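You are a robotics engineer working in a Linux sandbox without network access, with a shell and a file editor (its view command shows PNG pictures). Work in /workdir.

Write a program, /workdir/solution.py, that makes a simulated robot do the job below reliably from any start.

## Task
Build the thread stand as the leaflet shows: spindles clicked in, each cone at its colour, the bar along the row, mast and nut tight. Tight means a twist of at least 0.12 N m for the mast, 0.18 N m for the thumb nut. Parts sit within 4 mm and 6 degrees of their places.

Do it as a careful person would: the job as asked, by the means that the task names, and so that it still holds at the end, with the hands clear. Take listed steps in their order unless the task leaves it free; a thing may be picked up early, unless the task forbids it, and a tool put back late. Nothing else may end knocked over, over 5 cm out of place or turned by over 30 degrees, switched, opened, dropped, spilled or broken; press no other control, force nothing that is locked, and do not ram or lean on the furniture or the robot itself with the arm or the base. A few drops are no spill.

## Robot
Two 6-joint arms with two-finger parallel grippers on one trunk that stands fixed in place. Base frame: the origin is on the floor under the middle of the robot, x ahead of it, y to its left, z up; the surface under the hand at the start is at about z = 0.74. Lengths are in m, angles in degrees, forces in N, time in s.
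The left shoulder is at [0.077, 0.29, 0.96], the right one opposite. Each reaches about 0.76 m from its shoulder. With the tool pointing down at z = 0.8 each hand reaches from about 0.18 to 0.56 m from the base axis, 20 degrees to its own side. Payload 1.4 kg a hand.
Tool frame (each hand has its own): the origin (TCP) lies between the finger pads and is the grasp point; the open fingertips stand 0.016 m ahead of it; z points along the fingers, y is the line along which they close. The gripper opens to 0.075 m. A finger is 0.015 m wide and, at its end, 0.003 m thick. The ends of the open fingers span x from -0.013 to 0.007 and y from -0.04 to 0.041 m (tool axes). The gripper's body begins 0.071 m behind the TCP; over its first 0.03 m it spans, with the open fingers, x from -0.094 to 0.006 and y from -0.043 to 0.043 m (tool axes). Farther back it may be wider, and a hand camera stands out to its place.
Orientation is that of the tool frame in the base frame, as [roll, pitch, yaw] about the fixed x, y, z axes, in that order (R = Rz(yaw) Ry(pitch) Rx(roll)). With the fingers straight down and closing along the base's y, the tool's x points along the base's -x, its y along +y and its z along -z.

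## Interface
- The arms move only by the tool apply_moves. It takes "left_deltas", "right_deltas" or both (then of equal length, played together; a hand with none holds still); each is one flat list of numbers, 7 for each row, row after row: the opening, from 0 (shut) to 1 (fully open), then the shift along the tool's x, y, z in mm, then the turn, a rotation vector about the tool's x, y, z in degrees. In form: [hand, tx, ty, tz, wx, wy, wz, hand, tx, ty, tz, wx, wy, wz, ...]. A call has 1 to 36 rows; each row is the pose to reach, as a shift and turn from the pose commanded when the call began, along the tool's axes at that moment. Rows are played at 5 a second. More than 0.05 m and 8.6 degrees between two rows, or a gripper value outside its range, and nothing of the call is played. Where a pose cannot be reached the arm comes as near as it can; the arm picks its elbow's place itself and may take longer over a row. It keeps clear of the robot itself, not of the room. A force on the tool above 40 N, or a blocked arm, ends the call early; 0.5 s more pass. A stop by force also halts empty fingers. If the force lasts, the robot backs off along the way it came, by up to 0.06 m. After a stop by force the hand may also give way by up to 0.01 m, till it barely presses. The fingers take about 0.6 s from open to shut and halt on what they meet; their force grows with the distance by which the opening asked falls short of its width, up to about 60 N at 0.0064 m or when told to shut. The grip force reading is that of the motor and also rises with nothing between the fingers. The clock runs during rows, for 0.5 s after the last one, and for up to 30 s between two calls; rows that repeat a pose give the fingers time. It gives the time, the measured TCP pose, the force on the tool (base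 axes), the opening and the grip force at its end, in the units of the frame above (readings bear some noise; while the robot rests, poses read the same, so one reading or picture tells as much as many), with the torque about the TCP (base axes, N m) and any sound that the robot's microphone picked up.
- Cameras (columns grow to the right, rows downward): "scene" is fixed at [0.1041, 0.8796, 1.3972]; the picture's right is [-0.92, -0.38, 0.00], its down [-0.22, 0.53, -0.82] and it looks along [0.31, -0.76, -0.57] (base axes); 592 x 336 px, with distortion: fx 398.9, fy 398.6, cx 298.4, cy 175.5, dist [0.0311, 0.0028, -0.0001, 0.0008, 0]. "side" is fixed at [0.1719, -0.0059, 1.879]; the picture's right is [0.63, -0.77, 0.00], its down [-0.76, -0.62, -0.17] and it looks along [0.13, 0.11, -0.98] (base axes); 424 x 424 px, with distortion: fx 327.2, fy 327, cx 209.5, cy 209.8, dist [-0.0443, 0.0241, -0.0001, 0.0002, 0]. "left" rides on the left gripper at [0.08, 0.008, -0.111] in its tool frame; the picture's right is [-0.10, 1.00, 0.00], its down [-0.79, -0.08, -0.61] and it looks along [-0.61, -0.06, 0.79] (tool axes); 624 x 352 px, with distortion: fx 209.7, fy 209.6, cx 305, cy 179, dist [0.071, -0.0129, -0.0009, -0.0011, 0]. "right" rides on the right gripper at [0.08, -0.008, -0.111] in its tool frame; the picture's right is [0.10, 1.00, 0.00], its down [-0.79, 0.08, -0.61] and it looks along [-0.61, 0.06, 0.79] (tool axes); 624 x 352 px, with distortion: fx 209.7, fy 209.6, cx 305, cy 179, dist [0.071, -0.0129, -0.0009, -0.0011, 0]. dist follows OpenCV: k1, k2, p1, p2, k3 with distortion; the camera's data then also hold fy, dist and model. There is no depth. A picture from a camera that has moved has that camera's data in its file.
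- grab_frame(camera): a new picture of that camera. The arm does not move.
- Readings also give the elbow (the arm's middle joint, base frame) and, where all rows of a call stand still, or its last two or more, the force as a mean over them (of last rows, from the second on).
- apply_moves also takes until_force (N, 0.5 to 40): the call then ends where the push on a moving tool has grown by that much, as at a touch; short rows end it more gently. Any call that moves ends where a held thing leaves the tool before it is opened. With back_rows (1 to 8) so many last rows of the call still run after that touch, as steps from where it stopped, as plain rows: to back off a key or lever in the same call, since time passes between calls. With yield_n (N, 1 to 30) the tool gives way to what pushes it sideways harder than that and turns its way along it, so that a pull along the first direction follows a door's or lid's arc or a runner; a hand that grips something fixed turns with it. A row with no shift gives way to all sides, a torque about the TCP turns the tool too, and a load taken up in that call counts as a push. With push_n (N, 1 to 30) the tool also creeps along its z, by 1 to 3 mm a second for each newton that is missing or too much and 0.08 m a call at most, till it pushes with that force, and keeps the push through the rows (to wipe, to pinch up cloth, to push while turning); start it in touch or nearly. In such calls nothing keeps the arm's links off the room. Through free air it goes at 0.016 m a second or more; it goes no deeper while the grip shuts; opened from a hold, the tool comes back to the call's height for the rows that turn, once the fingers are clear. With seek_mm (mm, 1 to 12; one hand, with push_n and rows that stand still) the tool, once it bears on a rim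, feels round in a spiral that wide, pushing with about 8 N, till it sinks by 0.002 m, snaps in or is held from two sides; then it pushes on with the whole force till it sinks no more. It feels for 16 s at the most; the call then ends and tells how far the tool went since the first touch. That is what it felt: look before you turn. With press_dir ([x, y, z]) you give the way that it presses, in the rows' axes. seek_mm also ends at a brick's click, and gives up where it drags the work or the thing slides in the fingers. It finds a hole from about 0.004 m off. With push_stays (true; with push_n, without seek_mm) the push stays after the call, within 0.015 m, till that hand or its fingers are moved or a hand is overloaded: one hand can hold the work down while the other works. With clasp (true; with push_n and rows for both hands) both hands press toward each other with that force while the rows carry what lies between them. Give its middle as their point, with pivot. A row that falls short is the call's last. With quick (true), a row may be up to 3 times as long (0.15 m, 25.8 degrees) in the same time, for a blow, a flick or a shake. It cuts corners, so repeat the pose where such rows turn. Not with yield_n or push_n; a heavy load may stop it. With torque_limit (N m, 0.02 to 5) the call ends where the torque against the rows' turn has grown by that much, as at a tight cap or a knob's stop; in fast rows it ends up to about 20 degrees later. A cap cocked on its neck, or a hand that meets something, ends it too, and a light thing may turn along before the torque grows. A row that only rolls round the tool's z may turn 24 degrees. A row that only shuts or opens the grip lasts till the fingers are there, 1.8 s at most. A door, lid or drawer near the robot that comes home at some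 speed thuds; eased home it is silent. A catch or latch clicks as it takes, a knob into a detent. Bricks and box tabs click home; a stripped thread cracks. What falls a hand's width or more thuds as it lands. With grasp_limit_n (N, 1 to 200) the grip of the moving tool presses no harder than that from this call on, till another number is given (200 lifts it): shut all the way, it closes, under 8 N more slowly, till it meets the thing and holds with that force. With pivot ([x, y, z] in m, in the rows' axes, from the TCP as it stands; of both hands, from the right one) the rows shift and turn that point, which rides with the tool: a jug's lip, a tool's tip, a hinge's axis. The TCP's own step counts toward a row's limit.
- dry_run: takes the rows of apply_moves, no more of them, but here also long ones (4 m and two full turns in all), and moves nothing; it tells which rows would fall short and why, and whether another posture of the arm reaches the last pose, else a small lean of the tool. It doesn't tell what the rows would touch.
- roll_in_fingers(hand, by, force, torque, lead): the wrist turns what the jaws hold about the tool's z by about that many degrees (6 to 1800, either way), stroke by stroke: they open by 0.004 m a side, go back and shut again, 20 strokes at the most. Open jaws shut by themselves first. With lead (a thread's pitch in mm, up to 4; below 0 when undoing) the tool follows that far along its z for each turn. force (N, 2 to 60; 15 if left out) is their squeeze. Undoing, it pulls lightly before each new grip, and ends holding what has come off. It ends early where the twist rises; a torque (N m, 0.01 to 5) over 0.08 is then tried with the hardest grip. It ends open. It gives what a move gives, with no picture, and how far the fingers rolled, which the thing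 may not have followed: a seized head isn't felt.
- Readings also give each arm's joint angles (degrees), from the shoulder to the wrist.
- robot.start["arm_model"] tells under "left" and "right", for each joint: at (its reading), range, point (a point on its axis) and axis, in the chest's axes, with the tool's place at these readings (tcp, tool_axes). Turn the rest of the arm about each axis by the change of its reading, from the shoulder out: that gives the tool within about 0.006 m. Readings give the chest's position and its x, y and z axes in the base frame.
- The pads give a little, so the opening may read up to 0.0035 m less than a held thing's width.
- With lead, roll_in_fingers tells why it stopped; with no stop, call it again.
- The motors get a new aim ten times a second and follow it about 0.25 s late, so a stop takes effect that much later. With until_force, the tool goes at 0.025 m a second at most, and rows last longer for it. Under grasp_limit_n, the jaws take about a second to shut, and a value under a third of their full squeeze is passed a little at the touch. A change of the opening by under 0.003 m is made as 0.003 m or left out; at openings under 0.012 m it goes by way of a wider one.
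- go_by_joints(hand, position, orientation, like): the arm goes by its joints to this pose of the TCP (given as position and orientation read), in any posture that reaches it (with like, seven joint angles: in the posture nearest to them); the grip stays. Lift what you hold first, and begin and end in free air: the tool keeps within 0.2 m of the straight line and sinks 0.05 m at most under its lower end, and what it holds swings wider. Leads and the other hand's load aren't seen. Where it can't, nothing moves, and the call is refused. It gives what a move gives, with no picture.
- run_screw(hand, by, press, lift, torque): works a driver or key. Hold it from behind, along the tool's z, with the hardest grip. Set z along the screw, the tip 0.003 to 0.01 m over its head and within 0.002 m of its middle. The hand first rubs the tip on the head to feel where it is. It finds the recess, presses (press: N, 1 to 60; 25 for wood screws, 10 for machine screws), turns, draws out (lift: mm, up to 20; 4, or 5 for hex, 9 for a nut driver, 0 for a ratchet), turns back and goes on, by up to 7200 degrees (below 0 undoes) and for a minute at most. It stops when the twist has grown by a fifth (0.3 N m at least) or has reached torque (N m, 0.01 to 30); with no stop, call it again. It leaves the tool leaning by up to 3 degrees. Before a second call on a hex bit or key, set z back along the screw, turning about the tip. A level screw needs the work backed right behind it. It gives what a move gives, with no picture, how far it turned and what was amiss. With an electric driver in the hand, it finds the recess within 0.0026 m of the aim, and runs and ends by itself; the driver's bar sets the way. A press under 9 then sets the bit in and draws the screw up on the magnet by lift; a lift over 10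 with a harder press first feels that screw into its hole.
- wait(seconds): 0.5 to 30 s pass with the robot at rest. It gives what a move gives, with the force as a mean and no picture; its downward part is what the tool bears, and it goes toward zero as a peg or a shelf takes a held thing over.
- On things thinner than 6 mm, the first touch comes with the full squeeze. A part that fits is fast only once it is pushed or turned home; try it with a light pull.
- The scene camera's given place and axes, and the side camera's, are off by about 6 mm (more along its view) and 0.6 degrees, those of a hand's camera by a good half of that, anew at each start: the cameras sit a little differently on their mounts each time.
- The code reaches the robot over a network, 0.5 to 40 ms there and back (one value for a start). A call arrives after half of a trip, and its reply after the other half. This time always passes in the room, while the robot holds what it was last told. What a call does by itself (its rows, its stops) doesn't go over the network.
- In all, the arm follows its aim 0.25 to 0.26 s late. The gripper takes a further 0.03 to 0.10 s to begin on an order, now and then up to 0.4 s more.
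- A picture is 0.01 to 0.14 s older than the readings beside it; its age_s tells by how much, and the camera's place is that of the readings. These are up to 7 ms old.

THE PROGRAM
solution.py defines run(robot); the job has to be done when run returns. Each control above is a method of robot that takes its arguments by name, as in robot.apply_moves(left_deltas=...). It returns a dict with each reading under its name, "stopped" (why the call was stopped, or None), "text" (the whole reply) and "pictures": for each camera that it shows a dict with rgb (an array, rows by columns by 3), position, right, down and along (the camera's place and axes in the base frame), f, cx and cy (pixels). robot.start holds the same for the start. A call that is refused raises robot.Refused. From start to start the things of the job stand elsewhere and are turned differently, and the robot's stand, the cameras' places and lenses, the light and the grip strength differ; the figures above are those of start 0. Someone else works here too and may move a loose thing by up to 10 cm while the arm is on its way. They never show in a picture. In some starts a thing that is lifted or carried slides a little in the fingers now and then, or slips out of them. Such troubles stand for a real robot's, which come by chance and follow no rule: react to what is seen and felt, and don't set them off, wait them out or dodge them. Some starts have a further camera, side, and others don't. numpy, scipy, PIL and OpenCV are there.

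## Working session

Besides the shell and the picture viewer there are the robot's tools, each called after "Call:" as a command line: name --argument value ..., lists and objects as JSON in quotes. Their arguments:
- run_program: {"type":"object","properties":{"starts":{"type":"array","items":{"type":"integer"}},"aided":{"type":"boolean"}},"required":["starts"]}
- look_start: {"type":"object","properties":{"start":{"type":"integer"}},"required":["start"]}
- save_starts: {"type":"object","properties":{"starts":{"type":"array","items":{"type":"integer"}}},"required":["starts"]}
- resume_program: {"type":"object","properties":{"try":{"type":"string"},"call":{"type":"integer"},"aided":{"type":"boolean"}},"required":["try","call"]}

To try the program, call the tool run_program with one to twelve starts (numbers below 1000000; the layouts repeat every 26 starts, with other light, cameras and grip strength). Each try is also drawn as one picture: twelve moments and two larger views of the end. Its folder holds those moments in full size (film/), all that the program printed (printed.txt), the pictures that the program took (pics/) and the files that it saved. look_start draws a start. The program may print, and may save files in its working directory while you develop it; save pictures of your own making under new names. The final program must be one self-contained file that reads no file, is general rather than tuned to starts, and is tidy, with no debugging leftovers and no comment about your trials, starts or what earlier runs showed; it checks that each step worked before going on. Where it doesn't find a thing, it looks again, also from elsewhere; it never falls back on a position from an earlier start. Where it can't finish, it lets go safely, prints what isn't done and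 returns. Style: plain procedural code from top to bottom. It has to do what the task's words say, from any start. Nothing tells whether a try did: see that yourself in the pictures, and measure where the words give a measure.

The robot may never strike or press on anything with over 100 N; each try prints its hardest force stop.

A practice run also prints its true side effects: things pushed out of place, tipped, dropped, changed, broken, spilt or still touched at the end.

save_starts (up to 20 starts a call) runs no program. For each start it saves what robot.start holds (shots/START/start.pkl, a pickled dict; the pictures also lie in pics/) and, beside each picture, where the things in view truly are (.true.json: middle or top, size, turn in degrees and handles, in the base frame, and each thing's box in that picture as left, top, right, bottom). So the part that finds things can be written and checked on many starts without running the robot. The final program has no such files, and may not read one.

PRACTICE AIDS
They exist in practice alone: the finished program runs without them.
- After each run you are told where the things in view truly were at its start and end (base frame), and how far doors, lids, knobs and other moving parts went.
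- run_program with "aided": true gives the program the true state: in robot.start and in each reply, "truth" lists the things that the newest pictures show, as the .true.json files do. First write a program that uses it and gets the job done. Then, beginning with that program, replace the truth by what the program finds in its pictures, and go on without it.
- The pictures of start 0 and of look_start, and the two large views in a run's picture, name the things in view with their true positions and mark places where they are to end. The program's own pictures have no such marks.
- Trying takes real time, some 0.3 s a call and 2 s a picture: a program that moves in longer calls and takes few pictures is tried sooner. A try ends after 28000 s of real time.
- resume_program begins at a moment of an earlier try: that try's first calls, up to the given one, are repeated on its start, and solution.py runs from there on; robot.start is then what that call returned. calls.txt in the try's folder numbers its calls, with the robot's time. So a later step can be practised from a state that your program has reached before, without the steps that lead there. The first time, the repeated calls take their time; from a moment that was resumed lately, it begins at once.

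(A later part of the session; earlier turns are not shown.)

```bash
cd /workdir; cat src/f_find.py src/g_survey.py
```

```text
# ---------------------------------------------------------------- finding things on the table

CELL = 3 * MM
GRID = np.stack(np.meshgrid(np.arange(0.12, 0.82, CELL), np.arange(-0.66, 0.72, CELL), indexing='ij'), -1)
TABLE_COLOUR = np.array([0.78, 0.89, 1.0])
# Each paint's redness and yellowness, their spread, and its least and greatest brightness.
PAINTS = {'table': (-0.038, -0.06, 0.04, 0.5, 1.7), 'grey': (0.002, 0.014, 0.04, 0.56, 3), 'dark': (0, 0, 0.06, 0, 0.62),
          'wood': (0.095, 0.16, 0.07, 0.3, 3), 'brass': (0.085, 0.25, 0.1, 0.3, 3), 'yellow': (0.085, 0.33, 0.11, 0.4, 3),
          'orange': (0.28, 0.29, 0.13, 0.4, 3), 'teal': (-0.27, -0.11, 0.14, 0.2, 3), 'purple': (0.125, -0.14, 0.09, 0.2, 3)}


def disc(inner, outer):
    return lambda x, y: (np.hypot(x, y) >= inner) & (np.hypot(x, y) <= outer)


def oblong(length, width, hollow=None, at=(0, 0)):
    def covers(x, y):
        beyond = np.maximum(np.abs(x - at[0]) - length, np.abs(y - at[1]) - width)
        return (beyond <= 0) & (beyond >= -(hollow or np.inf))
    return covers


# What shows where a thing stands: paint, height, region (mm), and how much it counts, below 0 for its absence.
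STENCILS = {
    'base': [('grey', 12, oblong(172, 44), 1), ('grey', 12, oblong(200, 70, 14), -1)] + [
        (colour, 12, oblong(22, 10, at=(x, -39)), 1) for colour, x in zip(COLOURS, (-140, -56, 56, 140))],
    'rack': [('wood', 22, oblong(113, 28), 1), ('wood', 4, oblong(113, 28), 1), ('wood', 22, oblong(127, 42, 10), -1),
             ('free', 0, oblong(135, 50, 14), 1)],
    'bar': [('grey', 8, oblong(156, 7), 2), ('grey', 8, oblong(170, 22, 10), -2), ('free', 0, oblong(170, 40, 12), 1)],
    'leaflet': [('grey', 4, oblong(210, 25, at=(0, 25)), 1), ('free', 0, oblong(210, 15, at=(0, 15)), -1),
                ('free', 0, oblong(210, 12, at=(0, -12)), 1)],
    'dish': [('dark', 4, disc(0, 31), 1), ('dark', 4, disc(36, 44), -1), ('free', 0, disc(38, 48), 1)],
    'adapter': [('grey', 42, disc(4, 13), 1), ('grey', 22, disc(0, 14), 1), ('grey', 4, disc(0, 16), 1),
                ('free', 0, disc(0, 14), -1), ('free', 0, disc(26, 36), 3)],
    'cone': [('colour', 22, disc(0, 27), 1), ('colour', 90, disc(14, 24), 1), ('free', 0, disc(38, 50), 0.5)],
    'nut': [('brass', 12, disc(3, 11), 1), ('brass', 4, disc(0, 10), 1), ('free', 0, disc(18, 28), 2)]}
OBLONG = ('base', 'rack', 'bar', 'leaflet')
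# The heights at which a thing may stand, if not just on the table.
LIFTS = {'bar': (0, 14)}


def table_pixels(view, height):
    """Where the cells of the grid at a height lie in a picture, and how much that picture counts for each."""
    eye, axes, _ = frame(view.arm.camera, view.stances)
    seen = (np.dstack([GRID, np.full(GRID.shape[:2], TABLE + height * MM)]) - eye) @ axes
    pixels = project(view.arm, seen).astype(np.float32)
    half = view.stances[view.arm.name].width / 2
    hand = np.array([(x, side * (y + half), z) for side in (1, -1) for x, y, z in (
        (0.009, 0.007, 0.02), (0.009, 0.036, -0.058), (-0.09, 0.036, -0.058))])
    mask = np.ones(view.rgb.shape[:2], np.float32)
    corners = project(view.arm, (hand - view.arm.camera.place) @ view.arm.camera.R)
    cv2.fillConvexPoly(mask, cv2.convexHull(np.vstack([corners, corners + [0, 300]]).astype(np.int32)), 0)
    return pixels, cv2.remap(mask, pixels, None, cv2.INTER_NEAREST) * (seen[..., 2] > 0.05) / (seen ** 2).sum(2)


def balance(arm, views):
    """Sets a camera's gains so that the table gets its standard colour."""
    middle = (np.abs(GRID - [0.42, 0]) < [0.2, 0.45]).all(2)
    colours = []
    for view in views:
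        pixels, weight = table_pixels(view, 0)
        colours.append(sample(view.rgb, pixels)[middle & (weight > 0)].astype(float))
    colours = np.vstack(colours)
    hues = colours / (colours.sum(1, keepdims=True) + 1)
    arm.gain = TABLE_COLOUR / np.median(colours[np.abs(hues - np.median(hues, 0)).max(1) < 0.015], 0)


def likeness(image, paint):
    redness, yellowness, spread, darkest, brightest = PAINTS[paint]
    r, g, b = np.moveaxis(cv2.GaussianBlur(image, (0, 0), 0.6), 2, 0)
    total, bright = r + g + b + 0.15, np.maximum(np.maximum(r, g), b)
    off = (((r - g) / total - redness) ** 2 + (((r + g) / 2 - b) / total - yellowness) ** 2) / spread ** 2
    return (np.exp(-off * off) * np.clip(np.minimum(bright - darkest, brightest - bright) / 0.12 + 0.5, 0, 1)).astype(np.float32)


def chart(views):
    """Maps of the table, by paint and height, of how far the pictures agree that the paint is there."""
    wanted = {(paint, height + lift) for kind, stencil in STENCILS.items() for name, height, _, _ in stencil
              for paint in (COLOURS if name == 'colour' else [name]) for lift in LIFTS.get(kind, [0]) if name != 'free'}
    heights = {height for _, height in wanted} | {0}
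    sums = dict.fromkeys(wanted, 0)
    weights = dict.fromkeys(heights, 1.0)
    free = np.zeros(GRID.shape[:2])
    for view in views:
        image = image_of(view)
        paints = {paint: likeness(image, paint) for paint in PAINTS}
        for height in heights:
            pixels, weight = table_pixels(view, height)
            weights[height] = weights[height] + weight
            for paint, _ in (key for key in wanted if key[1] == height):
                sums[paint, height] = sums[paint, height] + weight * sample(paints[paint], pixels)
            if height == 0:
                free = np.maximum(free, (weight > 0) * sample(paints['table'], pixels))
    return {'free': free, **{key: total / weights[key[1]] for key, total in sums.items()}}


def table_edges(free):
    """The lines that bound the largest patch of bare table."""
    bare = cv2.morphologyEx((free > 0.8).astype(np.uint8), cv2.MORPH_OPEN, np.ones((9, 9), np.uint8))
    _, labels = cv2.connectedComponents(bare)
    return ConvexHull(GRID[labels == np.bincount(labels[bare > 0]).argmax()]).equations


def inside_table(points):
    """How far points are from the table's nearest edge."""
    return -(points[..., :2] @ world.table[:, :2].T + world.table[:, 2]).max(-1)


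def match(maps, kind, colour, lift):
    """For each cell, how well a thing of this kind fits there, and at which yaw."""
    reach, yaws = (74, np.arange(-180, 0, 3.0) * DEG) if kind in OBLONG else (17, np.zeros(1))
    x, y = np.mgrid[-reach:reach + 1, -reach:reach + 1] * CELL / MM
    yaws = yaws[np.abs(yaws + 90 * DEG) < 46 * DEG] if kind in ('base', 'leaflet') else yaws
    scores = np.ones((len(yaws), *GRID.shape[:2]), np.float32)
    for score, yaw in zip(scores, yaws):
        for paint, height, region, weight in STENCILS[kind]:
            kernel = region(x * np.cos(yaw) + y * np.sin(yaw), y * np.cos(yaw) - x * np.sin(yaw)).astype(np.float32)
            shown = maps['free'] if paint == 'free' else maps[colour if paint == 'colour' else paint, height + lift]
            share = cv2.filter2D(shown.astype(np.float32), -1, kernel / kernel.sum(), borderType=cv2.BORDER_CONSTANT)
            score *= np.clip(share if weight > 0 else 1 - share, 0.03, 1) ** abs(weight)
    return scores.max(0) ** (1 / len(STENCILS[kind])), yaws[scores.argmax(0)]


def spot(maps, kind, colour=None, count=1, known=()):
    """The best fitting things of a kind that do not stand where known ones do, each with its score."""
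    lifts = LIFTS.get(kind, [0])
    scores, yaws = np.swapaxes([match(maps, kind, colour, lift) for lift in lifts], 0, 1)
    cells = np.dstack([GRID, np.full(GRID.shape[:2], TABLE + 8 * MM)])
    found = []
    for thing in known:
        scores[:, gaps_to(thing, cells, np.array(0.0)) < 12 * MM] = 0
    for _ in range(count):
        best = np.unravel_index(scores.argmax(), scores.shape)
        thing = make_thing(kind, [*GRID[best[1:]], TABLE + lifts[best[0]] * MM], turn(yaws[best] * UP), colour=colour)
        thing.score = scores[best]
        scores[:, np.linalg.norm(GRID - GRID[best[1:]], axis=2) < 0.04] = 0
        found.append(thing)
    return found


# ---------------------------------------------------------------- survey and calibration

FIXED = 1e-6
ON_TABLE = np.array([8 * MM, 8 * MM, FIXED, FIXED, FIXED, 2 * DEG])
# Tool x, y, z, yaw and pitch (degrees) from which the left hand surveys its side; the right one mirrors them.
OUTLOOKS = np.array([(0.24, 0.47, 1.0, 0, 3), (0.32, 0.50, 0.99, -55, 22), (0.36, 0.30, 1.0, -10, 8),
                     (0.26, 0.24, 1.0, -5, 3), (0.26, 0.08, 1.02, -12, 12), (0.38, 0.10, 1.06, -25, 25),
                     (0.30, 0.0, 1.06, -75, 27), (0.30, 0.20, 0.98, 70, 14)])
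WANTED = [('rack', None, 1), ('bar', None, 1), *(('cone', colour, 1) for colour in COLOURS), ('dish', None, 4),
          ('adapter', None, 4), ('nut', None, 1)]


def calibrate(views, reaches):
    """Fits joint offsets, camera mounts and the base's pose to these pictures; returns those that show the base."""
    base = world.base
    free = [(base.slack, [0.05, 0.05, FIXED, FIXED, FIXED, 6 * DEG]), (base.bias, 0.3)]
    sightings = [(view, [base]) for view in views]
    for arm in world.arms:
        free += [(arm.zero, 2.2 * DEG), (arm.shift, 10 * MM), (arm.camera.slack, [3.5 * MM] * 3 + [0.35 * DEG] * 3)]
        sightings += [(view, fingers_of(arm, view.stances[arm.name].width)) for view in views if view.arm is arm][:2]
    free += [(view.stances[view.arm.name].play, PLAY) for view in views]
    found = fit(sightings, free, reaches)
    return [view for view in views if support(found, base, view) > 0.4]


def shows_base(view):
    return len(visible_edges(view, world.base, screens(view.arm, view.stances)).pixels) > 70


def find_base(views):
    """Finds the base plate in each arm's pictures and makes both arms agree on where it is."""
    world.base, anchors = None, []
    for arm in world.arms:
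        own = [view for view in views if view.arm is arm]
        balance(arm, own)
        own.sort(key=lambda view: -table_pixels(view, 0)[1][(np.abs(GRID - [0.4, 0.04]) < [0.1, 0.25]).all(2)].clip(0, 1).sum())
        seen, view = max(((spot(chart([view]), 'base')[0], view) for view in own[:4]), key=lambda pair: pair[0].score)
        if seen.score < 0.15:
            raise Setback(f'the {arm.name} camera does not find the base')
        world.base = world.base or seen
        p, R, _ = frame(world.base)
        swing = yaw_of(R) - yaw_of(seen.R)
        foot = arm.point[0] + arm.shift
        arm.zero[0] += swing * arm.axis[0, 2]
        arm.shift += p - foot - turn(swing * UP) @ (seen.place - foot)
        anchors.append(view)
        calibrate(anchors, (12, 6, 5, 4, 3, 2))
    return calibrate([view for view in views if shows_base(view)], (26, 6, 4, 3, 2))


def level(thing):
    """Takes over a thing's fitted place and heading, with the thing standing upright at its old height."""
    p, R, _ = frame(thing)
    put(thing, [p[0], p[1], thing.place[2]], turn(yaw_of(R) * UP))


def viewpoints(arm, target, distances, elevations, skews, margin):
    """The free postures with the target in the clear part of the picture, and the camera's place in each."""
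    around, distance, elevation, skew, below = (values.ravel() for values in np.meshgrid(
        np.arange(0, 360, 15) * DEG, distances, np.array(elevations) * DEG, np.array(skews) * DEG, [14 * DEG, 25 * DEG]))
    eyes = target + distance[:, None] * np.c_[np.cos(elevation) * np.cos(around), np.cos(elevation) * np.sin(around),
                                              np.sin(elevation)]
    R = facing(around + np.pi + skew, 52.4 * DEG - elevation + below)
    q, ok = solve(arm, eyes - R @ arm.camera.place, R)
    ok &= wrist_is_safe(q) & (q > arm.low + 3 * DEG).all(1) & (q < arm.high - 3 * DEG).all(1)
    ok[ok] = clearance(arm, q[ok], WIDEST, arm.load) > margin
    return q[ok], eyes[ok]


def look_from(arm, postures):
    """Takes a picture from each of these postures that can be reached, and parks the arm."""
    views = []
    for q in postures:
        try:
            travel(arm, q)
        except Setback as setback:
            print(f'a view is left out: {setback}')
            continue
        views.append(look(arm))
    park(arm)
    return views


def look_round(scatter):
    """Pictures of the whole table from above all that may stand on it."""
    for arm in sorted(world.arms, key=lambda arm: -abs(tool_pose(arm)[0][1])):
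        park(arm)
    zone = make_thing('zone', [0.4, 0, TABLE])
    world.things.append(zone)
    views = []
    try:
        for arm in world.arms:
            side = np.sign(arm.point[0, 1])
            poses = OUTLOOKS + scatter * world.random.uniform(-1, 1, OUTLOOKS.shape) * [0.03, 0.06, 0, 15, 0]
            q, ok = solve(arm, poses[:, :3] * [1, side, 1], facing(poses[:, 3] * side * DEG, poses[:, 4] * DEG))
            views += look_from(arm, q[ok & (clearance(arm, q, WIDEST, arm.load) > 0.02)])
    finally:
        forget(zone)
    return views


def look_closely(arm, target, count):
    """Pictures of a place from postures that differ as much as they can."""
    q, _ = viewpoints(arm, target, [0.24, 0.3], [35, 50, 65], [0], 0.035)
    chosen = [arm.q]
    for _ in range(min(count, len(q))):
        chosen.append(q[np.linalg.norm(q[:, None] - chosen, axis=2).min(1).argmax()])
    return look_from(arm, sorted(chosen[1:], key=lambda posture: posture[5]))


def refine(views, things):
    """Sharpens the places of things that stand on the table; returns how well the pictures bear each out."""
    sightings = [(view, things) for view in views]
    free = [(thing.slack, ON_TABLE) for thing in things] + [(view.stances[view.arm.name].play, PLAY) for view in views]
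    found = fit(sightings, free, (5, 3, 2))
    for thing in things:
        level(thing)
    return [support(found, thing) for thing in things]


def fill_rack(views, rack, counts):
    """Finds out in which of the rack's holes the mast and the spindles stand."""
    holes = list(np.arange(-2, 3) * 45 * MM)
    for kind in ('mast', 'spindle'):
        rods = [make_thing(kind, [x, 0, 10 * MM], parent=rack) for x in holes] if counts[kind] else []
        for rod in rods:
            found = fit([(view, [rod]) for view in views], [(rod.slack, [1.5 * MM] * 3 + [0.5 * DEG] * 3)], (3, 2))
            rod.score = support(found, rod)
            rod.slack[:] = 0
        say(kind, 'in rack', np.array([rod.score for rod in rods]))  # DEV
        for rod in sorted(rods, key=lambda rod: -rod.score)[:counts[kind]]:
            if rod.score > 0.4:
                world.things.append(rod)
                holes.remove(rod.place[0])


def is_placed(thing):
    return thing is not world.base and root_of(thing) is world.base


def take_stock(views):
    """Replaces what is known of the loose things by what these pictures show."""
    dev_snapshot('stock', views)  # DEV
    kept = [thing for thing in world.things if is_placed(thing) or any(thing is arm.load for arm in world.arms)]
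    rests, maps = things_of('rest'), chart(views)
    world.things, world.table = [world.base] + kept, table_edges(maps['free'])
    if refine(views, [world.base])[0] < 0.5:
        seen = spot(maps, 'base')[0]
        put(world.base, seen.place, seen.R)
        refine(views, [world.base])
    world.things += [leaflet for leaflet in spot(maps, 'leaflet') if leaflet.score > 0.6]
    loose = []
    for kind, colour, count in WANTED:
        count -= sum(thing.kind == kind and thing.colour == colour for thing in kept)
        loose += [thing for thing in spot(maps, kind, colour, count, world.things + loose + rests * (kind != 'bar'))
                  if thing.score > (0.4 if kind == 'nut' else 0.55)]
    world.things += loose
    for thing, borne in zip(loose, refine(views, loose)):
        say('  ', thing.kind, thing.colour, place_of(thing) * 1000, 'score %.2f borne %.2f' % (thing.score, borne))  # DEV
        if borne < (0.28 if thing.kind == 'cone' else 0.42):
            forget(thing)
        elif thing.kind == 'bar' and thing.place[2] > TABLE:
            rests = [make_thing('rest', [*thing.place[:2], TABLE], thing.R)]
    world.things += rests
    for rack in things_of('rack'):
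        fill_rack(views, rack, {'mast': 1 - len(things_of('mast')), 'spindle': 4 - len(things_of('spindle'))})


def first_survey(scatter):
    """Finds the base, calibrates both arms on it from afar and from close by, and finds all the parts."""
    world.things = [make_thing('zone', [0.4, 0, TABLE])]
    for arm in world.arms:
        arm.zero[:], arm.shift[:], arm.camera.slack[:] = 0, 0, 0
    views = look_round(scatter)
    world.things = []
    showing = calibrate(find_base(views), (3, 2, 1.5))
    take_stock(views)
    close = [view for arm in world.arms for view in look_closely(arm, place_of(world.base), 4)]
    showing = calibrate(showing + [view for view in close if shows_base(view)], (10, 4, 2.5, 1.5, 1.5))
    if min(sum(view.arm is arm for view in showing) for arm in world.arms) < 3:
        raise Setback('the base is not seen well enough to calibrate the arms')
    say('calibrated', len(showing), [(a.zero / DEG, a.shift * 1000, a.camera.slack[:3] * 1000) for a in world.arms])  # DEV
    level(world.base)
    take_stock(views + close)
    world.calibrated = True
```

```bash
cd /workdir; cat src/h_plan.py src/j_run.py src/x_dev.py
```

```text
# ---------------------------------------------------------------- choosing arm, grip and heading


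def handling(tip, width, hover, approach, rim, seat, release, dip, proof, pitches, force=200):
    return SimpleNamespace(tip=tip * MM, width=width * MM, hover=hover * MM, approach=approach * MM, rim=rim * MM,
                           seat=seat * MM, release=release * MM, dip=dip * MM, proof=proof * MM, force=force,
                           opening=min(WIDEST, (width + 20) * MM), pitches=np.arange(pitches[0], pitches[1] + 1, 5) * DEG)


# Height of the fingertips on the part and its width there; how far above the part and above its rim the hand starts
# to look; heights of its foot over the table at the rim, on its seat and where it may be let go; how far it is dipped
# past the rim, and how far it has to go to count as entered; the fingers' pitches.
PARTS = {'mast': handling(190, 21, 50, 30, 29.5, 17.5, 17.5, 7.5, 3.8, (5, 60)),
         'spindle': handling(69, 7, 70, 40, 29.5, 17, 17, 9, 4.5, (5, 60)),
         'dish': handling(6.5, 20, 90, 40, 115, 33.5, 70, 15, 10, (-25, 60)),
         'adapter': handling(14, 33, 90, 40, 115, 48, 85, 15, 10, (-25, 60)),
         'cone': handling(75, 54, 70, 50, 91, 35.5, 37, 12, 6, (-20, 60), force=15),
         'bar': handling(2.5, 18, 80, 22, 247, 228.5, 228.5, 12, 7, (10, 45)),
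         'nut': handling(5, 24, 90, 25, 247, 236.5, 240, 5, 1.5, (-25, 60))}
RODS = ('mast', 'spindle')
THREADED = ('mast', 'nut')
PAD = np.array([-1.5, 0, 9]) * MM
TURNS = np.arange(-110, 111, 10) * DEG
NO_WAY = 50.0


def make_grip(kind, arm, pitch, lean=0.0, draw=0.0):
    return SimpleNamespace(kind=kind, arm=arm, pitch=pitch, lean=lean, draw=draw, opening=PARTS[kind].opening + 1.2 * abs(draw),
                           cost=(pitch / (25 * DEG) - 1) ** 2 + abs(draw) / (8 * MM))


def upright(grip):
    return make_grip(grip.kind, grip.arm, grip.pitch)


def grips(kind):
    """The ways to take a part. To stay off the robot's body, the hand may lean aside and draw the bar over as it shuts."""
    slants = [(0, 0)] + [(13 * DEG * side, draw * MM * side) for side in (1, -1) for draw in (7, 14)] * (kind == 'bar')
    return [make_grip(kind, arm, pitch, *slant) for arm in world.arms for pitch in PARTS[kind].pitches for slant in slants]


def planned_hold(kind, pitch, lean=0.0):
    """A part's foot and axes in the tool's axes when it is gripped upright with the fingers at this pitch."""
    R = turn([-lean, 0, 0]) @ facing(0, pitch)
    height = PARTS[kind].tip - 17 * MM * abs(lean) - (FINGER_EDGE[1:3] * [1, 0, 1] @ R[2]).min()
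    return -R.T @ [-R[0] @ PAD, (height - 4 * MM) * np.tan(lean), height], R.T


def hold_of(part):
    (p, R, _), (p_tool, R_tool, _) = frame(part), frame(part.parent)
    return R_tool.T @ (p - p_tool), R_tool.T @ R


def tool_for(hold, foot, yaw, offset=np.zeros(3)):
    """The tool pose that has a held part upright with this heading, at an offset from a foot along its own axes."""
    heading = turn(np.ravel(yaw)[:, None] * UP).reshape(np.shape(yaw) + (3, 3))
    R = heading @ hold[1].T
    return foot + apply(heading, offset) - R @ hold[0], R


def way_in(grip, rise):
    """The offset from which the hand comes down on a part."""
    return np.multiply.outer(rise, [np.tan(max(-grip.pitch, 0)), np.tan(grip.lean), 1]) + [0, grip.draw, 0]


def above(rises):
    return np.multiply.outer(rises, UP)


def share_hidden(arm, q, target):
    """For each posture, how much of a small patch round a target is hidden from the hand's camera by other parts."""
    p, R = tool_pose(arm, q)
    poses = [(thing, *frame(thing)[:2]) for thing in world.things if thing.kind in PARTS and thing is not arm.load]
    blockers = [pose for pose in poses if 0.02 < np.hypot(*(pose[1] - target)[:2]) < 0.2]
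    patch = target + np.array([(7, 0, 0), (-7, 0, 0), (0, 7, 0), (0, -7, 0)]) * MM
    return np.mean([hidden(p + R @ arm.camera.place, point, blockers) for point in patch], 0)


def column_costs(arm, hold, foot, yaws, offsets, width, ignore=(), watched=None):
    """For each heading, how awkward it is to move the hand through these offsets from a foot.

    watched is a height over the foot that the camera should see. After setbacks, chance has a say too.
    """
    q, ok = solve(arm, *tool_for(hold, foot, yaws[:, None], offsets))
    room = np.minimum(q - arm.low, arm.high - q).min((1, 2))
    ok = (ok & wrist_is_safe(q)).all(1) & (room > 2 * DEG)
    costs = np.full(len(yaws), np.inf)
    if not ok.any():
        return costs
    q, postures = q[ok], q[ok].reshape(-1, 6)
    gaps = clearance(arm, postures, width, ignore=ignore, mind_other=False).reshape(len(q), -1).min(1)
    costs[ok] = np.where(gaps < 2.5 * MM, np.inf, 5 * np.clip(1 - gaps / 0.016, 0, 1) ** 2 + (5 * DEG / room[ok]) ** 2
                         + (np.abs(q[..., 4] - 90 * DEG).max(1) / (70 * DEG)) ** 2
                         + (np.abs(q[..., 5]).max(1) / (130 * DEG)) ** 2 + (25 * DEG / q[..., 2].min(1)) ** 2)
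    if watched is not None and np.isfinite(costs).any():
        costs[ok] += 5 * share_hidden(arm, postures, foot + watched * UP).reshape(len(q), -1).mean(1)
    return costs + np.clip(world.setbacks - 1, 0, 2) * (world.random.uniform() + world.random.uniform(size=len(yaws)))


def headings(arm, kind, foot, row):
    """The headings that a part may be handled with; the bar has to lie along its row."""
    return yaw_of(frame(row)[1]) + np.array([0, np.pi]) if kind == 'bar' else bearing(arm, foot) + TURNS


def best(costs, yaws):
    return costs.min(), yaws[costs.argmin()]


def room_for(part, feet, yaws):
    """How far a part would be from all other things if it stood on each of these feet."""
    own = LOAD_BEADS[part.kind]
    centres = feet[:, None] + own[:, :3] @ turn(-above(yaws))
    return np.min([gaps_to(thing, centres, own[:, 3]).min(1) for thing in world.things if thing is not part], 0)


def picking(part, grip, spot=None):
    """The cost and the heading of the best way to take a part with this grip, where it is or at another spot."""
    grip = grip if spot is None else upright(grip)
    foot = place_of(spot or part)
    yaws = headings(grip.arm, part.kind, foot, spot or part)
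    way = way_in(grip, [0, 0.025, 0.05, PARTS[part.kind].hover])
    costs = column_costs(grip.arm, planned_hold(part.kind, grip.pitch, grip.lean), foot, yaws, way, grip.opening + 4 * MM,
                         [part] + things_of('rest') * (part.kind == 'bar' and spot is None), 0.6 * PARTS[part.kind].tip)
    if way[:, :2].any():
        for offset in way[2:]:
            costs[room_for(part, foot + turn(above(yaws)) @ offset, yaws) < 3 * MM] = np.inf
    return best(costs, yaws)


def on_base(seat, height):
    p, R, _ = frame(world.base)
    return p + R @ (seat + height * UP)


def clockwise_runs(costs):
    """For each heading, over how many further headings the hand can turn clockwise."""
    runs = np.zeros(len(costs), int)
    for k in range(1, len(costs)):
        runs[k] = runs[k - 1] + 1 if np.isfinite(costs[k] + costs[k - 1]) else 0
    return runs


def placing(arm, kind, hold, seat):
    """The cost and the heading of the best way to bring a held part down to its seat."""
    data, foot = PARTS[kind], on_base(seat, 0)
    yaws = headings(arm, kind, foot, world.base)
    heights = np.linspace(data.release, data.rim + data.approach, 5)
    costs = column_costs(arm, hold, foot, yaws, above(heights), data.width + 16 * MM, watched=data.rim)
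    if kind in THREADED:
        runs = clockwise_runs(column_costs(arm, hold, foot, yaws, above([data.rim - 8 * MM, data.rim + 0.02]), data.opening))
        costs += np.where(runs >= 6, 0.3 * np.clip(10 - runs, 0, 4), np.inf)
    elif data.release > data.seat:
        costs += np.isinf(column_costs(arm, hold, foot, yaws, above([data.seat + 5 * MM]), data.width + 16 * MM))
    return best(costs, yaws)


def picking_costs(part, spot=None):
    return np.array([picking(part, grip, spot)[0] + grip.cost for grip in grips(part.kind)])


def placing_costs(kind, seat):
    return np.array([np.inf if grip.lean else placing(grip.arm, kind, planned_hold(kind, grip.pitch), seat)[0]
                     for grip in grips(kind)])


def stack_at(seat):
    return [thing for thing in world.things if thing.parent is world.base and abs(thing.place[0] - seat[0]) < 0.01]


def open_seats(kind):
    return [seat for seat in ([MIDDLE] if kind in ('mast', 'bar', 'nut') else SEATS)
            if all(thing.kind != kind for thing in stack_at(seat))]


def belongs(part, seat):
    return part.colour is None or SEATS[COLOURS.index(part.colour), 0] == seat[0]


def free_spots(part):
    """Places on the table with room for a part, the middle ones first."""
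    x, y, yaws = (values.ravel() for values in np.meshgrid(
        np.arange(0.24, 0.6, 0.04), np.arange(-0.4, 0.46, 0.05), np.array([0, 45, 90, 135] if part.kind == 'bar' else [0]) * DEG))
    feet, own = np.c_[x, y, np.full(len(x), TABLE)], LOAD_BEADS[part.kind]
    inside = inside_table(feet[:, None] + own[:, :3] @ turn(-above(yaws))) - own[:, 3]
    ok = (room_for(part, feet, yaws) > 0.03) & (inside.min(1) > 0.025)
    return [make_thing(part.kind, feet[k], turn(yaws[k] * UP)) for k in np.argsort(np.hypot(x - 0.38, y)) if ok[k]]


def plan_relay(part, taking, bringing):
    """The grip and the free spot by which a part gets to where it can be taken to its seat."""
    options = []
    for spot in free_spots(part)[:40] * int(taking.min() < NO_WAY):
        standing = picking_costs(part, spot)
        cost = (taking + standing).min() + (standing + bringing).min()
        if cost < NO_WAY:
            options.append((cost, grips(part.kind)[(taking + standing).argmin()], spot))
        if len(options) == 6:
            break
    return min(options, key=lambda option: option[0])[1:] if options else None


def plan_next(kind):
    """Which part to take next, with which grip, for which seat, and where to set it down on the way, if need be."""
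    dev_snapshot('plan', kind)  # DEV
    parts, seats = [part for part in things_of(kind) if not is_placed(part)], open_seats(kind)
    if not parts:
        raise Setback(f'no {kind} is in sight')
    taking, bringing = [picking_costs(part) for part in parts], [placing_costs(kind, seat) for seat in seats]
    costs = np.array([[min((a + b).min(), NO_WAY) if belongs(part, seat) else 10 * NO_WAY
                       for seat, b in zip(seats, bringing)] for part, a in zip(parts, taking)])
    for i, j in sorted(zip(*linear_sum_assignment(costs)), key=lambda pair: (abs(seats[pair[1]][0]), costs[pair])):
        say('plan', kind, place_of(parts[i]) * 1000, seats[j][0], 'cost %.1f' % costs[i, j])  # DEV
        if costs[i, j] < NO_WAY:
            return parts[i], grips(kind)[(taking[i] + bringing[j]).argmin()], seats[j], None
        if belongs(parts[i], seats[j]) and kind not in RODS:
            relay = plan_relay(parts[i], taking[i], bringing[j])
            if relay:
                return parts[i], relay[0], seats[j], relay[1]
    raise Setback(f'no {kind} can be brought to its seat')


def plan_bar_ahead(bar):
    """The grip and the spot to which to move the bar now, if the cones would leave no room to take it later."""
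    taking, bringing = picking_costs(bar), placing_costs('bar', MIDDLE)
    present = world.things
    world.things = present + [make_thing('cone', seat + PARTS['cone'].seat * UP, parent=world.base) for seat in SEATS]
    relay = plan_relay(bar, taking, bringing) if (picking_costs(bar) + bringing).min() > 7 else None
    world.things = present
    return relay


# ---------------------------------------------------------------- the job

ORDER = ['mast', 'spindle', 'dish', 'adapter', 'cone', 'bar', 'nut']
PATIENCE = 9


def held_part():
    return world.arms[0].load or world.arms[1].load


def unfinished():
    """The parts that are on their seats, but not known to be home."""
    return [thing for thing in world.things if is_placed(thing) and not thing.home]


def note_loss(part):
    """A part has left the fingers; over its seat, it may have fallen onto it."""
    over_seat = np.hypot(*(place_of(part) - on_base(part.seat, 0))[:2]) < 0.015
    part.parent.load, part.pivot, part.entered, part.fast = None, np.zeros(3), False, part.kind not in RODS + THREADED
    put(part, on_base(part.seat, PARTS[part.kind].seat), frame(world.base)[1], world.base)
    if not over_seat:
        forget(part)


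def back_off(arm):
    """Frees a hand after a setback and lifts it clear; a part that is still in the fingers stays there."""
    part = arm.load
    if part and not has_hold(arm, part.kind):
        note_loss(part)
    if arm.load and arm.load.entered:
        return
    if not arm.load and arm.opening == 0:
        set_fingers(arm, min(WIDEST, max(arm.width, PARTS[part.kind].width if part else 0) + 16 * MM))
    for _ in range(7):
        p, R = tool_pose(arm)
        if clearance(arm, arm.q[None], arm.width, arm.load, mind_other=False)[0] > 0.016 or not solve(arm, p + 0.02 * UP, R, arm.q)[1]:
            break
        rise(arm, 0.02)


def recover(setback):
    """Frees the hands and, unless the held part is just to be tried again, finds out how things stand now."""
    for arm in world.arms:
        back_off(arm)
    part = held_part()
    if world.calibrated and not (part and (part.entered or isinstance(setback, Miss))):
        views = look_round(1)
        take_stock(views)
        for part in unfinished():
            check_seated(world.arms[0], part)
            if not any(thing is part for thing in world.things):
                take_stock(views)


def advance(kind):
    """Does the next thing that the parts of a kind need."""
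    dev_snapshot('advance', kind)  # DEV
    part = held_part()
    if not part and unfinished():
        part = unfinished()[0]
        return tighten(part) if part.kind in THREADED else seat_again(part)
    if not part:
        bar = things_of('bar') if kind == 'cone' and len(open_seats(kind)) == 4 else []
        relay = plan_bar_ahead(bar[0]) if bar else None
        part, grip, seat, spot = (bar[0], relay[0], MIDDLE, relay[1]) if relay else plan_next(kind)
        part.seat, part.spot, part.tries = seat, spot, 0
        take(part, grip)
    part.tries += 1
    if part.spot or (part.tries > TRIES_PER_GRIP and not part.entered and part.kind not in RODS):
        set_down(part, part.spot or part.origin)
    else:
        assemble(part, part.seat)


def undone():
    return [kind for kind in ORDER if open_seats(kind) or not all(thing.home for thing in things_of(kind))]


def stand_clear():
    """Lets go of what is still held, where it is safe, and takes both hands away."""
    part = held_part()
    if part and part.entered:
        withdraw(part, part.seat)
    elif part:
        set_down(part, part.origin)
    for arm in world.arms:
        park(arm)


def set_up(robot):
    world.robot, world.heard, world.random = robot, [], np.random.default_rng(0)
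    world.arms = make_arm('left'), make_arm('right')
    world.trunk, world.base = make_thing('trunk', [0, 0, TABLE]), None
    world.things, world.calibrated, world.setbacks = [], False, 0
    for arm in world.arms:
        mount_camera(arm)


def run(robot):
    set_up(robot)
    dev_resume(robot)  # DEV
    setback = None
    while undone() and world.setbacks < PATIENCE:
        finished = sum(thing.home for thing in world.things)
        try:
            if setback:
                recover(setback)
            setback = None
            if not world.calibrated:
                first_survey(min(world.setbacks, 1))
            if undone():
                advance(undone()[0])
        except (Setback, robot.Refused) as trouble:
            print(f'setback: {trouble}')
            setback, world.setbacks = trouble, world.setbacks + 1
            if world.setbacks > DEV.patience: return  # DEV
        if sum(thing.home for thing in world.things) > finished:
            world.setbacks = int(bool(setback))
    for _ in range(3):
        try:
            for arm in world.arms * bool(setback):
                back_off(arm)
            stand_clear()
            break
        except (Setback, robot.Refused) as trouble:
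            print(f'clearing the hands: {trouble}')
            setback = trouble
    print('not done: ' + ', '.join(undone()) if undone() else 'the thread stand is built')


import pickle, time, traceback, io, builtins, weakref, os
np.set_printoptions(precision=2, suppress=True, linewidth=220)
PICS = {}
DEV = SimpleNamespace(on=True, echo=False, patience=5, pics=0, resume=None)


class Snap(pickle.Pickler):
    def persistent_id(self, obj):
        e = PICS.get(id(obj))
        if e and e[1]() is obj: return e[0]
        if obj is world.robot: return 'robot'


def dev_snapshot(tag, *what):
    if DEV.on:
        f = io.BytesIO(); Snap(f).dump((world, what))
        with open('log.pkl', 'ab') as o: pickle.dump((tag, getattr(world, 'calls', 0), f.getvalue()), o)


def dev_resume(robot):
    pass


def flush():
    say('cpu', time.process_time())


def dev_reply(r):
    world.calls = getattr(world, 'calls', 0) + 1
    t = ' | '.join(l for l in r['text'].split('\n') if not l.startswith(('left_', 'right_', 'chest', 'clock')) and 'joints allow' not in l)
    if DEV.on:
        with open('moves.pkl', 'ab') as o: pickle.dump((world.calls, [(a.aim, a.q, a.wrench, a.width, a.lag.copy()) for a in world.arms]), o)
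    if r['stopped'] or 'reach' in t or 'heard' in t:
        say('!!', t[:200])


def dev_look(view, reply):
    world.calls = view.call = getattr(world, 'calls', 0) + 1
    view.truth = reply.get('truth')
    PICS[id(view.rgb)] = (DEV.pics, weakref.ref(view.rgb)); DEV.pics += 1
    if view.truth and DEV.on:
        with open('truth.pkl', 'ab') as o: pickle.dump((world.calls, view.truth), o)


def say(*a):
    line = '%4d %6.1f ' % (getattr(world, 'calls', 0), getattr(world, 'clock', 0)) + ' '.join(str(x) for x in a)
    if DEV.on:
        with open('log.txt', 'a') as o: o.write(line + '\n')
    if DEV.echo: builtins.print(line)


def print(*a):
    say('PRINT', *a)
```

```bash
cd /workdir; sed -n 1,280p src/i_steps.py
```

```text
# ---------------------------------------------------------------- taking and setting down

# Doubts about a pose, along and about the thing's own axes.
STANDING = np.array([8 * MM, 8 * MM, 3 * MM, 0.4 * DEG, 0.4 * DEG, 3 * DEG])
SEATED = np.array([0.4 * MM, 0.4 * MM, 0.7 * MM, 0.35 * DEG, 0.35 * DEG, 2 * DEG])
SETTLING = np.array([0.7 * MM, 0.7 * MM, 4 * MM, 1.5 * DEG, 1.5 * DEG, 4 * DEG])
HELD = np.array([2 * MM, 0.4 * MM, 1.3 * MM, 0.6 * DEG, 2 * DEG, 0.7 * DEG])


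def doubt_of(thing):
    """The doubt about a thing's pose; it grows where the thing has been seen to have given way."""
    if thing.parent is None:
        return STANDING
    if not hasattr(thing.parent, 'kind'):
        return np.hypot(HELD, thing.slack * [1, 0, 1, 0, 1, 0] / 1.5)
    return SEATED if thing.home or thing.kind in RODS else np.hypot(SETTLING, thing.slack * [0, 0, 1, 1, 1, 0] / 1.5)


def measure(arm, views, things, reach=9):
    """Fits things to pictures, with the arm as it stood for the last one; returns the support for the last thing."""
    stance = views[-1].stances[arm.name]
    newest = [view for view in views if view.stances[arm.name] is stance]
    sightings = [(view, [thing for thing in things if thing is not arm.load or view.stances[arm.name] is stance])
                 for view in views]
    free = [(thing.slack, doubt_of(thing)) for thing in things] + [(thing.bias, 0.3) for thing in things]
    free += [(view.stances[view.arm.name].play, PLAY * (1 if view.arm is arm else 5)) for view in views
             if view.stances[view.arm.name] is not stance]
    found = fit(sightings, free, (reach, 4, 2.5, 1.5, 1.5))
    say('   borne', ' '.join('%s %s' % (t.kind, '/'.join('%.2f' % support(found, t, v) for v in newest)) for t in things))  # DEV
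    first = things[0]
    if first.parent is None and (np.hypot(*first.slack[:2]) > 0.018 or best_support(found, first, newest) < 0.35):
        raise Setback(f'the {first.kind} is not where it was')
    return best_support(found, things[-1], newest)


def try_poses(part, views, entry, values):
    """Fits a part again with one entry of its slack started at each of these values, and keeps the likeliest pose."""
    now, trials = part.slack.copy(), []
    for value in (now[entry], *values):
        part.slack[:], part.slack[entry] = now, value
        found = fit([(view, [part]) for view in views], [(part.slack, doubt_of(part))], (3, 2, 1.5))
        trials.append((sum((edges.borne - 0.4) @ edges.weights for edges in found) + len(views) * (not trials), part.slack.copy()))
    part.slack[:] = max(trials, key=lambda trial: trial[0])[1]
    if np.abs(part.slack[entry] - now[entry]) > (3 * MM if entry < 3 else 3 * DEG): say('  POSE JUMPS', entry, now, part.slack, np.array([t[0] for t in trials]))  # DEV


def follow_slide(part, views):
    try_poses(part, views, 2, np.arange(0, -29, -4) * MM)


def follow_swing(part, views):
    try_poses(part, views, 4, np.arange(-18, 19, 6) * DEG)


def carriers_of(part):
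    """What a part stands on, from the table up."""
    if part.parent is world.base:
        return [world.base] + [thing for thing in stack_at(part.place) if thing is not part]
    return [part.parent] if part.parent else []


def sight(arm, part, views, reach=9):
    """Adds a picture to the views and locates a standing part in them."""
    views.append(look(arm))
    if measure(arm, views[-3:], carriers_of(part) + [part], reach) < 0.3:
        raise Setback(f'the {part.kind} is not where it was')


def upright_foot(part):
    """Where a part's foot would be if it stood upright under the place that is gripped."""
    p, R, _ = frame(part)
    return p + (R[:, 2] - UP) * PARTS[part.kind].tip


def row_heading(kind, row, yaw):
    """A heading, turned into line with a row where the part has to lie along it."""
    return yaw + (yaw_of(frame(row)[1]) - yaw + np.pi / 2) % np.pi - np.pi / 2 if kind == 'bar' else yaw


def go_to(arm, place, R, opening=None):
    q, ok = solve(arm, place, R)
    if not ok:
        raise Setback(f'the place is beyond the reach of the {arm.name} arm')
    park(other_arm(arm))
    travel(arm, q, opening)


def reach_for(part, grip, yaw, hover):
    """Brings the open fingers round a part, correcting by sight on the way down."""
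    arm, hold, views = grip.arm, planned_hold(part.kind, grip.pitch, grip.lean), []

    def goal(rise):
        return tool_for(hold, upright_foot(part), row_heading(part.kind, part, yaw), way_in(grip, rise))

    go_to(arm, *goal(hover), grip.opening)
    sight(arm, part, views, 18)
    say('  at hover', (tool_pose(arm)[0] - goal(hover)[0]) * 1000)  # DEV
    slide(arm, *goal(0.03))
    sight(arm, part, views)
    say('  at 30', (tool_pose(arm)[0] - goal(0.03)[0]) * 1000)  # DEV
    for _ in range(3):
        settle_at(arm, *goal(0.0), step=4 * MM)
        sight(arm, part, views)
        say('  at 0', (tool_pose(arm)[0] - goal(0.0)[0]) * 1000, root_of(part).slack[:3] * 1000)  # DEV
        if np.linalg.norm(tool_pose(arm)[0] - goal(0.0)[0]) < 1.8 * MM:
            break
    return views


def has_hold(arm, kind):
    return abs(arm.width + 0.7 * MM - PARTS[kind].width) < 4 * MM


def grasp(arm, kind):
    set_fingers(arm, 0, PARTS[kind].force)
    if not has_hold(arm, kind):
        set_fingers(arm, PARTS[kind].opening)
        raise Setback(f'the fingers did not close on the {kind}')


def attach(part, arm):
    """From now on the part rides with the tool, lined up between the pads."""
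    (p, R, _), (p_tool, R_tool, _) = frame(part), frame(arm)
    tip, across = PARTS[part.kind].tip, np.array([0.0, 1.0, 0.0])
    axis = unit(R_tool.T @ R[:, 2] * (1 - across))
    part.parent, part.R = arm, np.array([np.cross(across, axis), across, axis]).T
    part.place = R_tool.T @ (p + R[:, 2] * tip - p_tool) * (1 - across) - axis * tip
    part.pivot, part.slack[:] = (tip + 5 * MM) * UP, 0
    arm.load = part


def take_hold(part, grip):
    """Closes the fingers on a part; returns the heading with which they hold it."""
    arm, yaw, carriers = grip.arm, picking(part, grip)[1], carriers_of(part)
    say('TAKE', part.kind, part.colour, arm.name, 'pitch %.0f lean %.0f draw %.0f yaw %.0f' % (grip.pitch / DEG, grip.lean / DEG, grip.draw * 1000, yaw / DEG))  # DEV
    reach_for(part, grip, yaw, PARTS[part.kind].hover)
    grasp(arm, part.kind)
    attach(part, arm)
    if carriers:
        level(carriers[0])
    world.heard.clear()
    return yaw


def take(part, grip):
    """Lifts a part and measures how it sits in the fingers."""
    part.origin = make_thing(part.kind, *frame(part)[:2])
    arm, yaw = grip.arm, take_hold(part, grip)
    p, R = tool_pose(arm)
    slide(arm, p + turn(yaw * UP) @ (way_in(grip, PARTS[part.kind].hover) - way_in(grip, 0.0)), R)
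    views = [look(arm)]
    measure(arm, views, [part], 14)
    follow_slide(part, views)
    if not has_hold(arm, part.kind) or measure(arm, views, [part], 4) < 0.3:
        raise Setback(f'the {part.kind} did not come along')
    say('  held', arm.width, part.slack[:3] * 1000, part.slack[3:] / DEG)  # DEV


def let_go(part, place, R, parent=None):
    """Opens the fingers, and notes where the part is expected to be."""
    arm = part.parent
    set_fingers(arm, min(WIDEST, PARTS[part.kind].width + 14 * MM))
    put(part, place, R, parent)
    part.pivot, part.entered, arm.load = np.zeros(3), False, None


def rise(arm, height):
    p, R = tool_pose(arm)
    slide(arm, p + height * UP, R)


def set_down(part, wanted):
    """Sets the held part down on a spot, or on another one if the hand has no room there, feeling for the ground."""
    arm, data, hold = part.parent, PARTS[part.kind], hold_of(part)
    for spot in [wanted] + free_spots(part):
        foot = place_of(spot)
        yaws = headings(arm, part.kind, foot, spot)
        cost, yaw = best(column_costs(arm, hold, foot, yaws, above([0.003, 0.025, 0.05, data.hover]), data.width + 16 * MM), yaws)
        if np.isfinite(cost):
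            break
    else:
        raise Setback(f'there is no room to set the {part.kind} down')
    say('SET DOWN', part.kind, foot * 1000)  # DEV
    go_to(arm, *tool_for(hold, foot + data.hover * UP, yaw))
    follow_slide(part, [look(arm)])
    hold = hold_of(part)
    settle_at(arm, *tool_for(hold, foot + 0.018 * UP, yaw))
    slide(arm, *tool_for(hold, foot - 6 * MM * UP, yaw), step=2 * MM, free=False)
    say('  down', (place_of(part) - foot) * 1000, arm.wrench)  # DEV
    let_go(part, foot, turn(yaw * UP))
    rise(arm, data.hover)


# ---------------------------------------------------------------- putting parts on their seats

GAP = 5 * MM
# Offsets along and across the heading that are tried till a part goes in.
SEARCH = np.array([(-0.3, 0), (-1.6, 0), (-0.3, 0), (1, 0), (-0.9, 1.3), (-0.9, -1.3), (-2.9, 0), (0.5, 1.3), (0.5, -1.3),
                   (2.3, 0)]) * MM
STEERING = [1, 3, 4]
TRIES_PER_GRIP = 2
TIGHT = {'mast': 0.12, 'nut': 0.18}


def on_axis(seat, height):
    """The point at a height over the table on the axis of a seat, or of the rod that stands in it."""
    if not stack_at(seat):
        return on_base(seat, height)
    rod = next(thing for thing in stack_at(seat) if thing.kind in RODS)
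    p, R, _ = frame(rod)
    return p + R[:, 2] * (height - rod.place[2])


def post_watcher(part, seat):
    """Takes the other hand to where its camera sees the seat from the side; returns the arms that can look."""
    arm, rim = part.parent, on_axis(seat, PARTS[part.kind].rim)
    watcher = other_arm(arm)
    q, eyes = viewpoints(watcher, rim, [0.2, 0.25, 0.32, 0.4], [15, 28, 42], [-30, 0, 30], 0.03)
    sights = eyes - rim
    merit = np.linalg.norm(np.cross(unit(sights), unit(place_of(arm.camera) - rim)), axis=1) ** 2 / np.linalg.norm(sights, axis=1)
    merit *= np.abs(np.cross(unit(sights), frame(part)[1][:, 0])[:, 2]) + 0.5
    blockers = [blocker for blocker in screens(watcher, stances_now())
                if not any(blocker[0] is thing for thing in [part] + stack_at(seat))]
    points = rim + above([0.002, 0.012, 0.024])
    clear = [k for k in np.argsort(-merit)[:80] if not hidden(points, eyes[k], blockers).any()]
    for k in clear[:3]:
        try:
            travel(watcher, q[k], WIDEST)
            say('  watcher', sights[k] * 1000, 'merit %.1f' % merit[k], len(q))  # DEV
            return [arm, watcher]
        except Setback as setback:
            print(f'a view is left out: {setback}')
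    return [arm]


def observe(part, seat, lookers, earlier):
    """Measures the held part and its seat; returns where the rim is."""
    arm, things = part.parent, [world.base] + stack_at(seat) + [part]
    views = [look(looker) for looker in lookers]
    borne = measure(arm, earlier + views, things, 9 if earlier else 16)
    if not earlier:
        follow_slide(part, views)
    if not earlier or borne < 0.4:
        follow_swing(part, views)
        borne = measure(arm, earlier + views, things, 4)
    if borne < 0.3 or not has_hold(arm, part.kind):
        raise Setback(f'the {part.kind} is not seen in the fingers')
    earlier += views[:1] * (not earlier)
    return on_axis(seat, PARTS[part.kind].rim)


def steering(part, target):
    """Splits the way from the held part's foot to a target into turns of the shoulder and of two wrist joints.

    Also gives the way that the shoulder takes it for each metre that it rises, and how far aside from that each
    turn of the wrist takes it.
    """
    arm, foot = part.parent, place_of(part)
    _, _, axes, points = chain(arm, arm.q + arm.zero)
    motions = jacobian(foot - arm.shift, axes, points)[:3, STEERING]
    turns, slope = np.linalg.solve(motions, target - foot), motions[:, 0] / motions[2, 0]
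    aside = (motions[:, 1:] - np.outer(slope, motions[2, 1:])) * turns[1:]
    return SimpleNamespace(turns=turns, slope=slope, gap=-turns[0] * motions[2, 0], asides=np.linalg.norm(aside, axis=0),
                           miss=np.linalg.norm(aside.sum(1)))


def steer(part, target, tolerance):
    """Nudges the joints till, by their readings, the shoulder alone would lower the held part's foot to a target."""
    for count in range(12):
        course, change = steering(part, target), np.zeros(6)
        needed = [(1 - GAP / course.gap) * (not 2 * MM < course.gap < 9 * MM), *(course.asides > tolerance)]
        change[STEERING] = course.turns * needed
        if not change.any():
            break
        nudge(part.parent, change)
    say('  steered', count, course.asides * 1000, 'gap %.1f' % (course.gap * 1000), part.parent.knack[:, STEERING].ravel() / DEG)  # DEV
```

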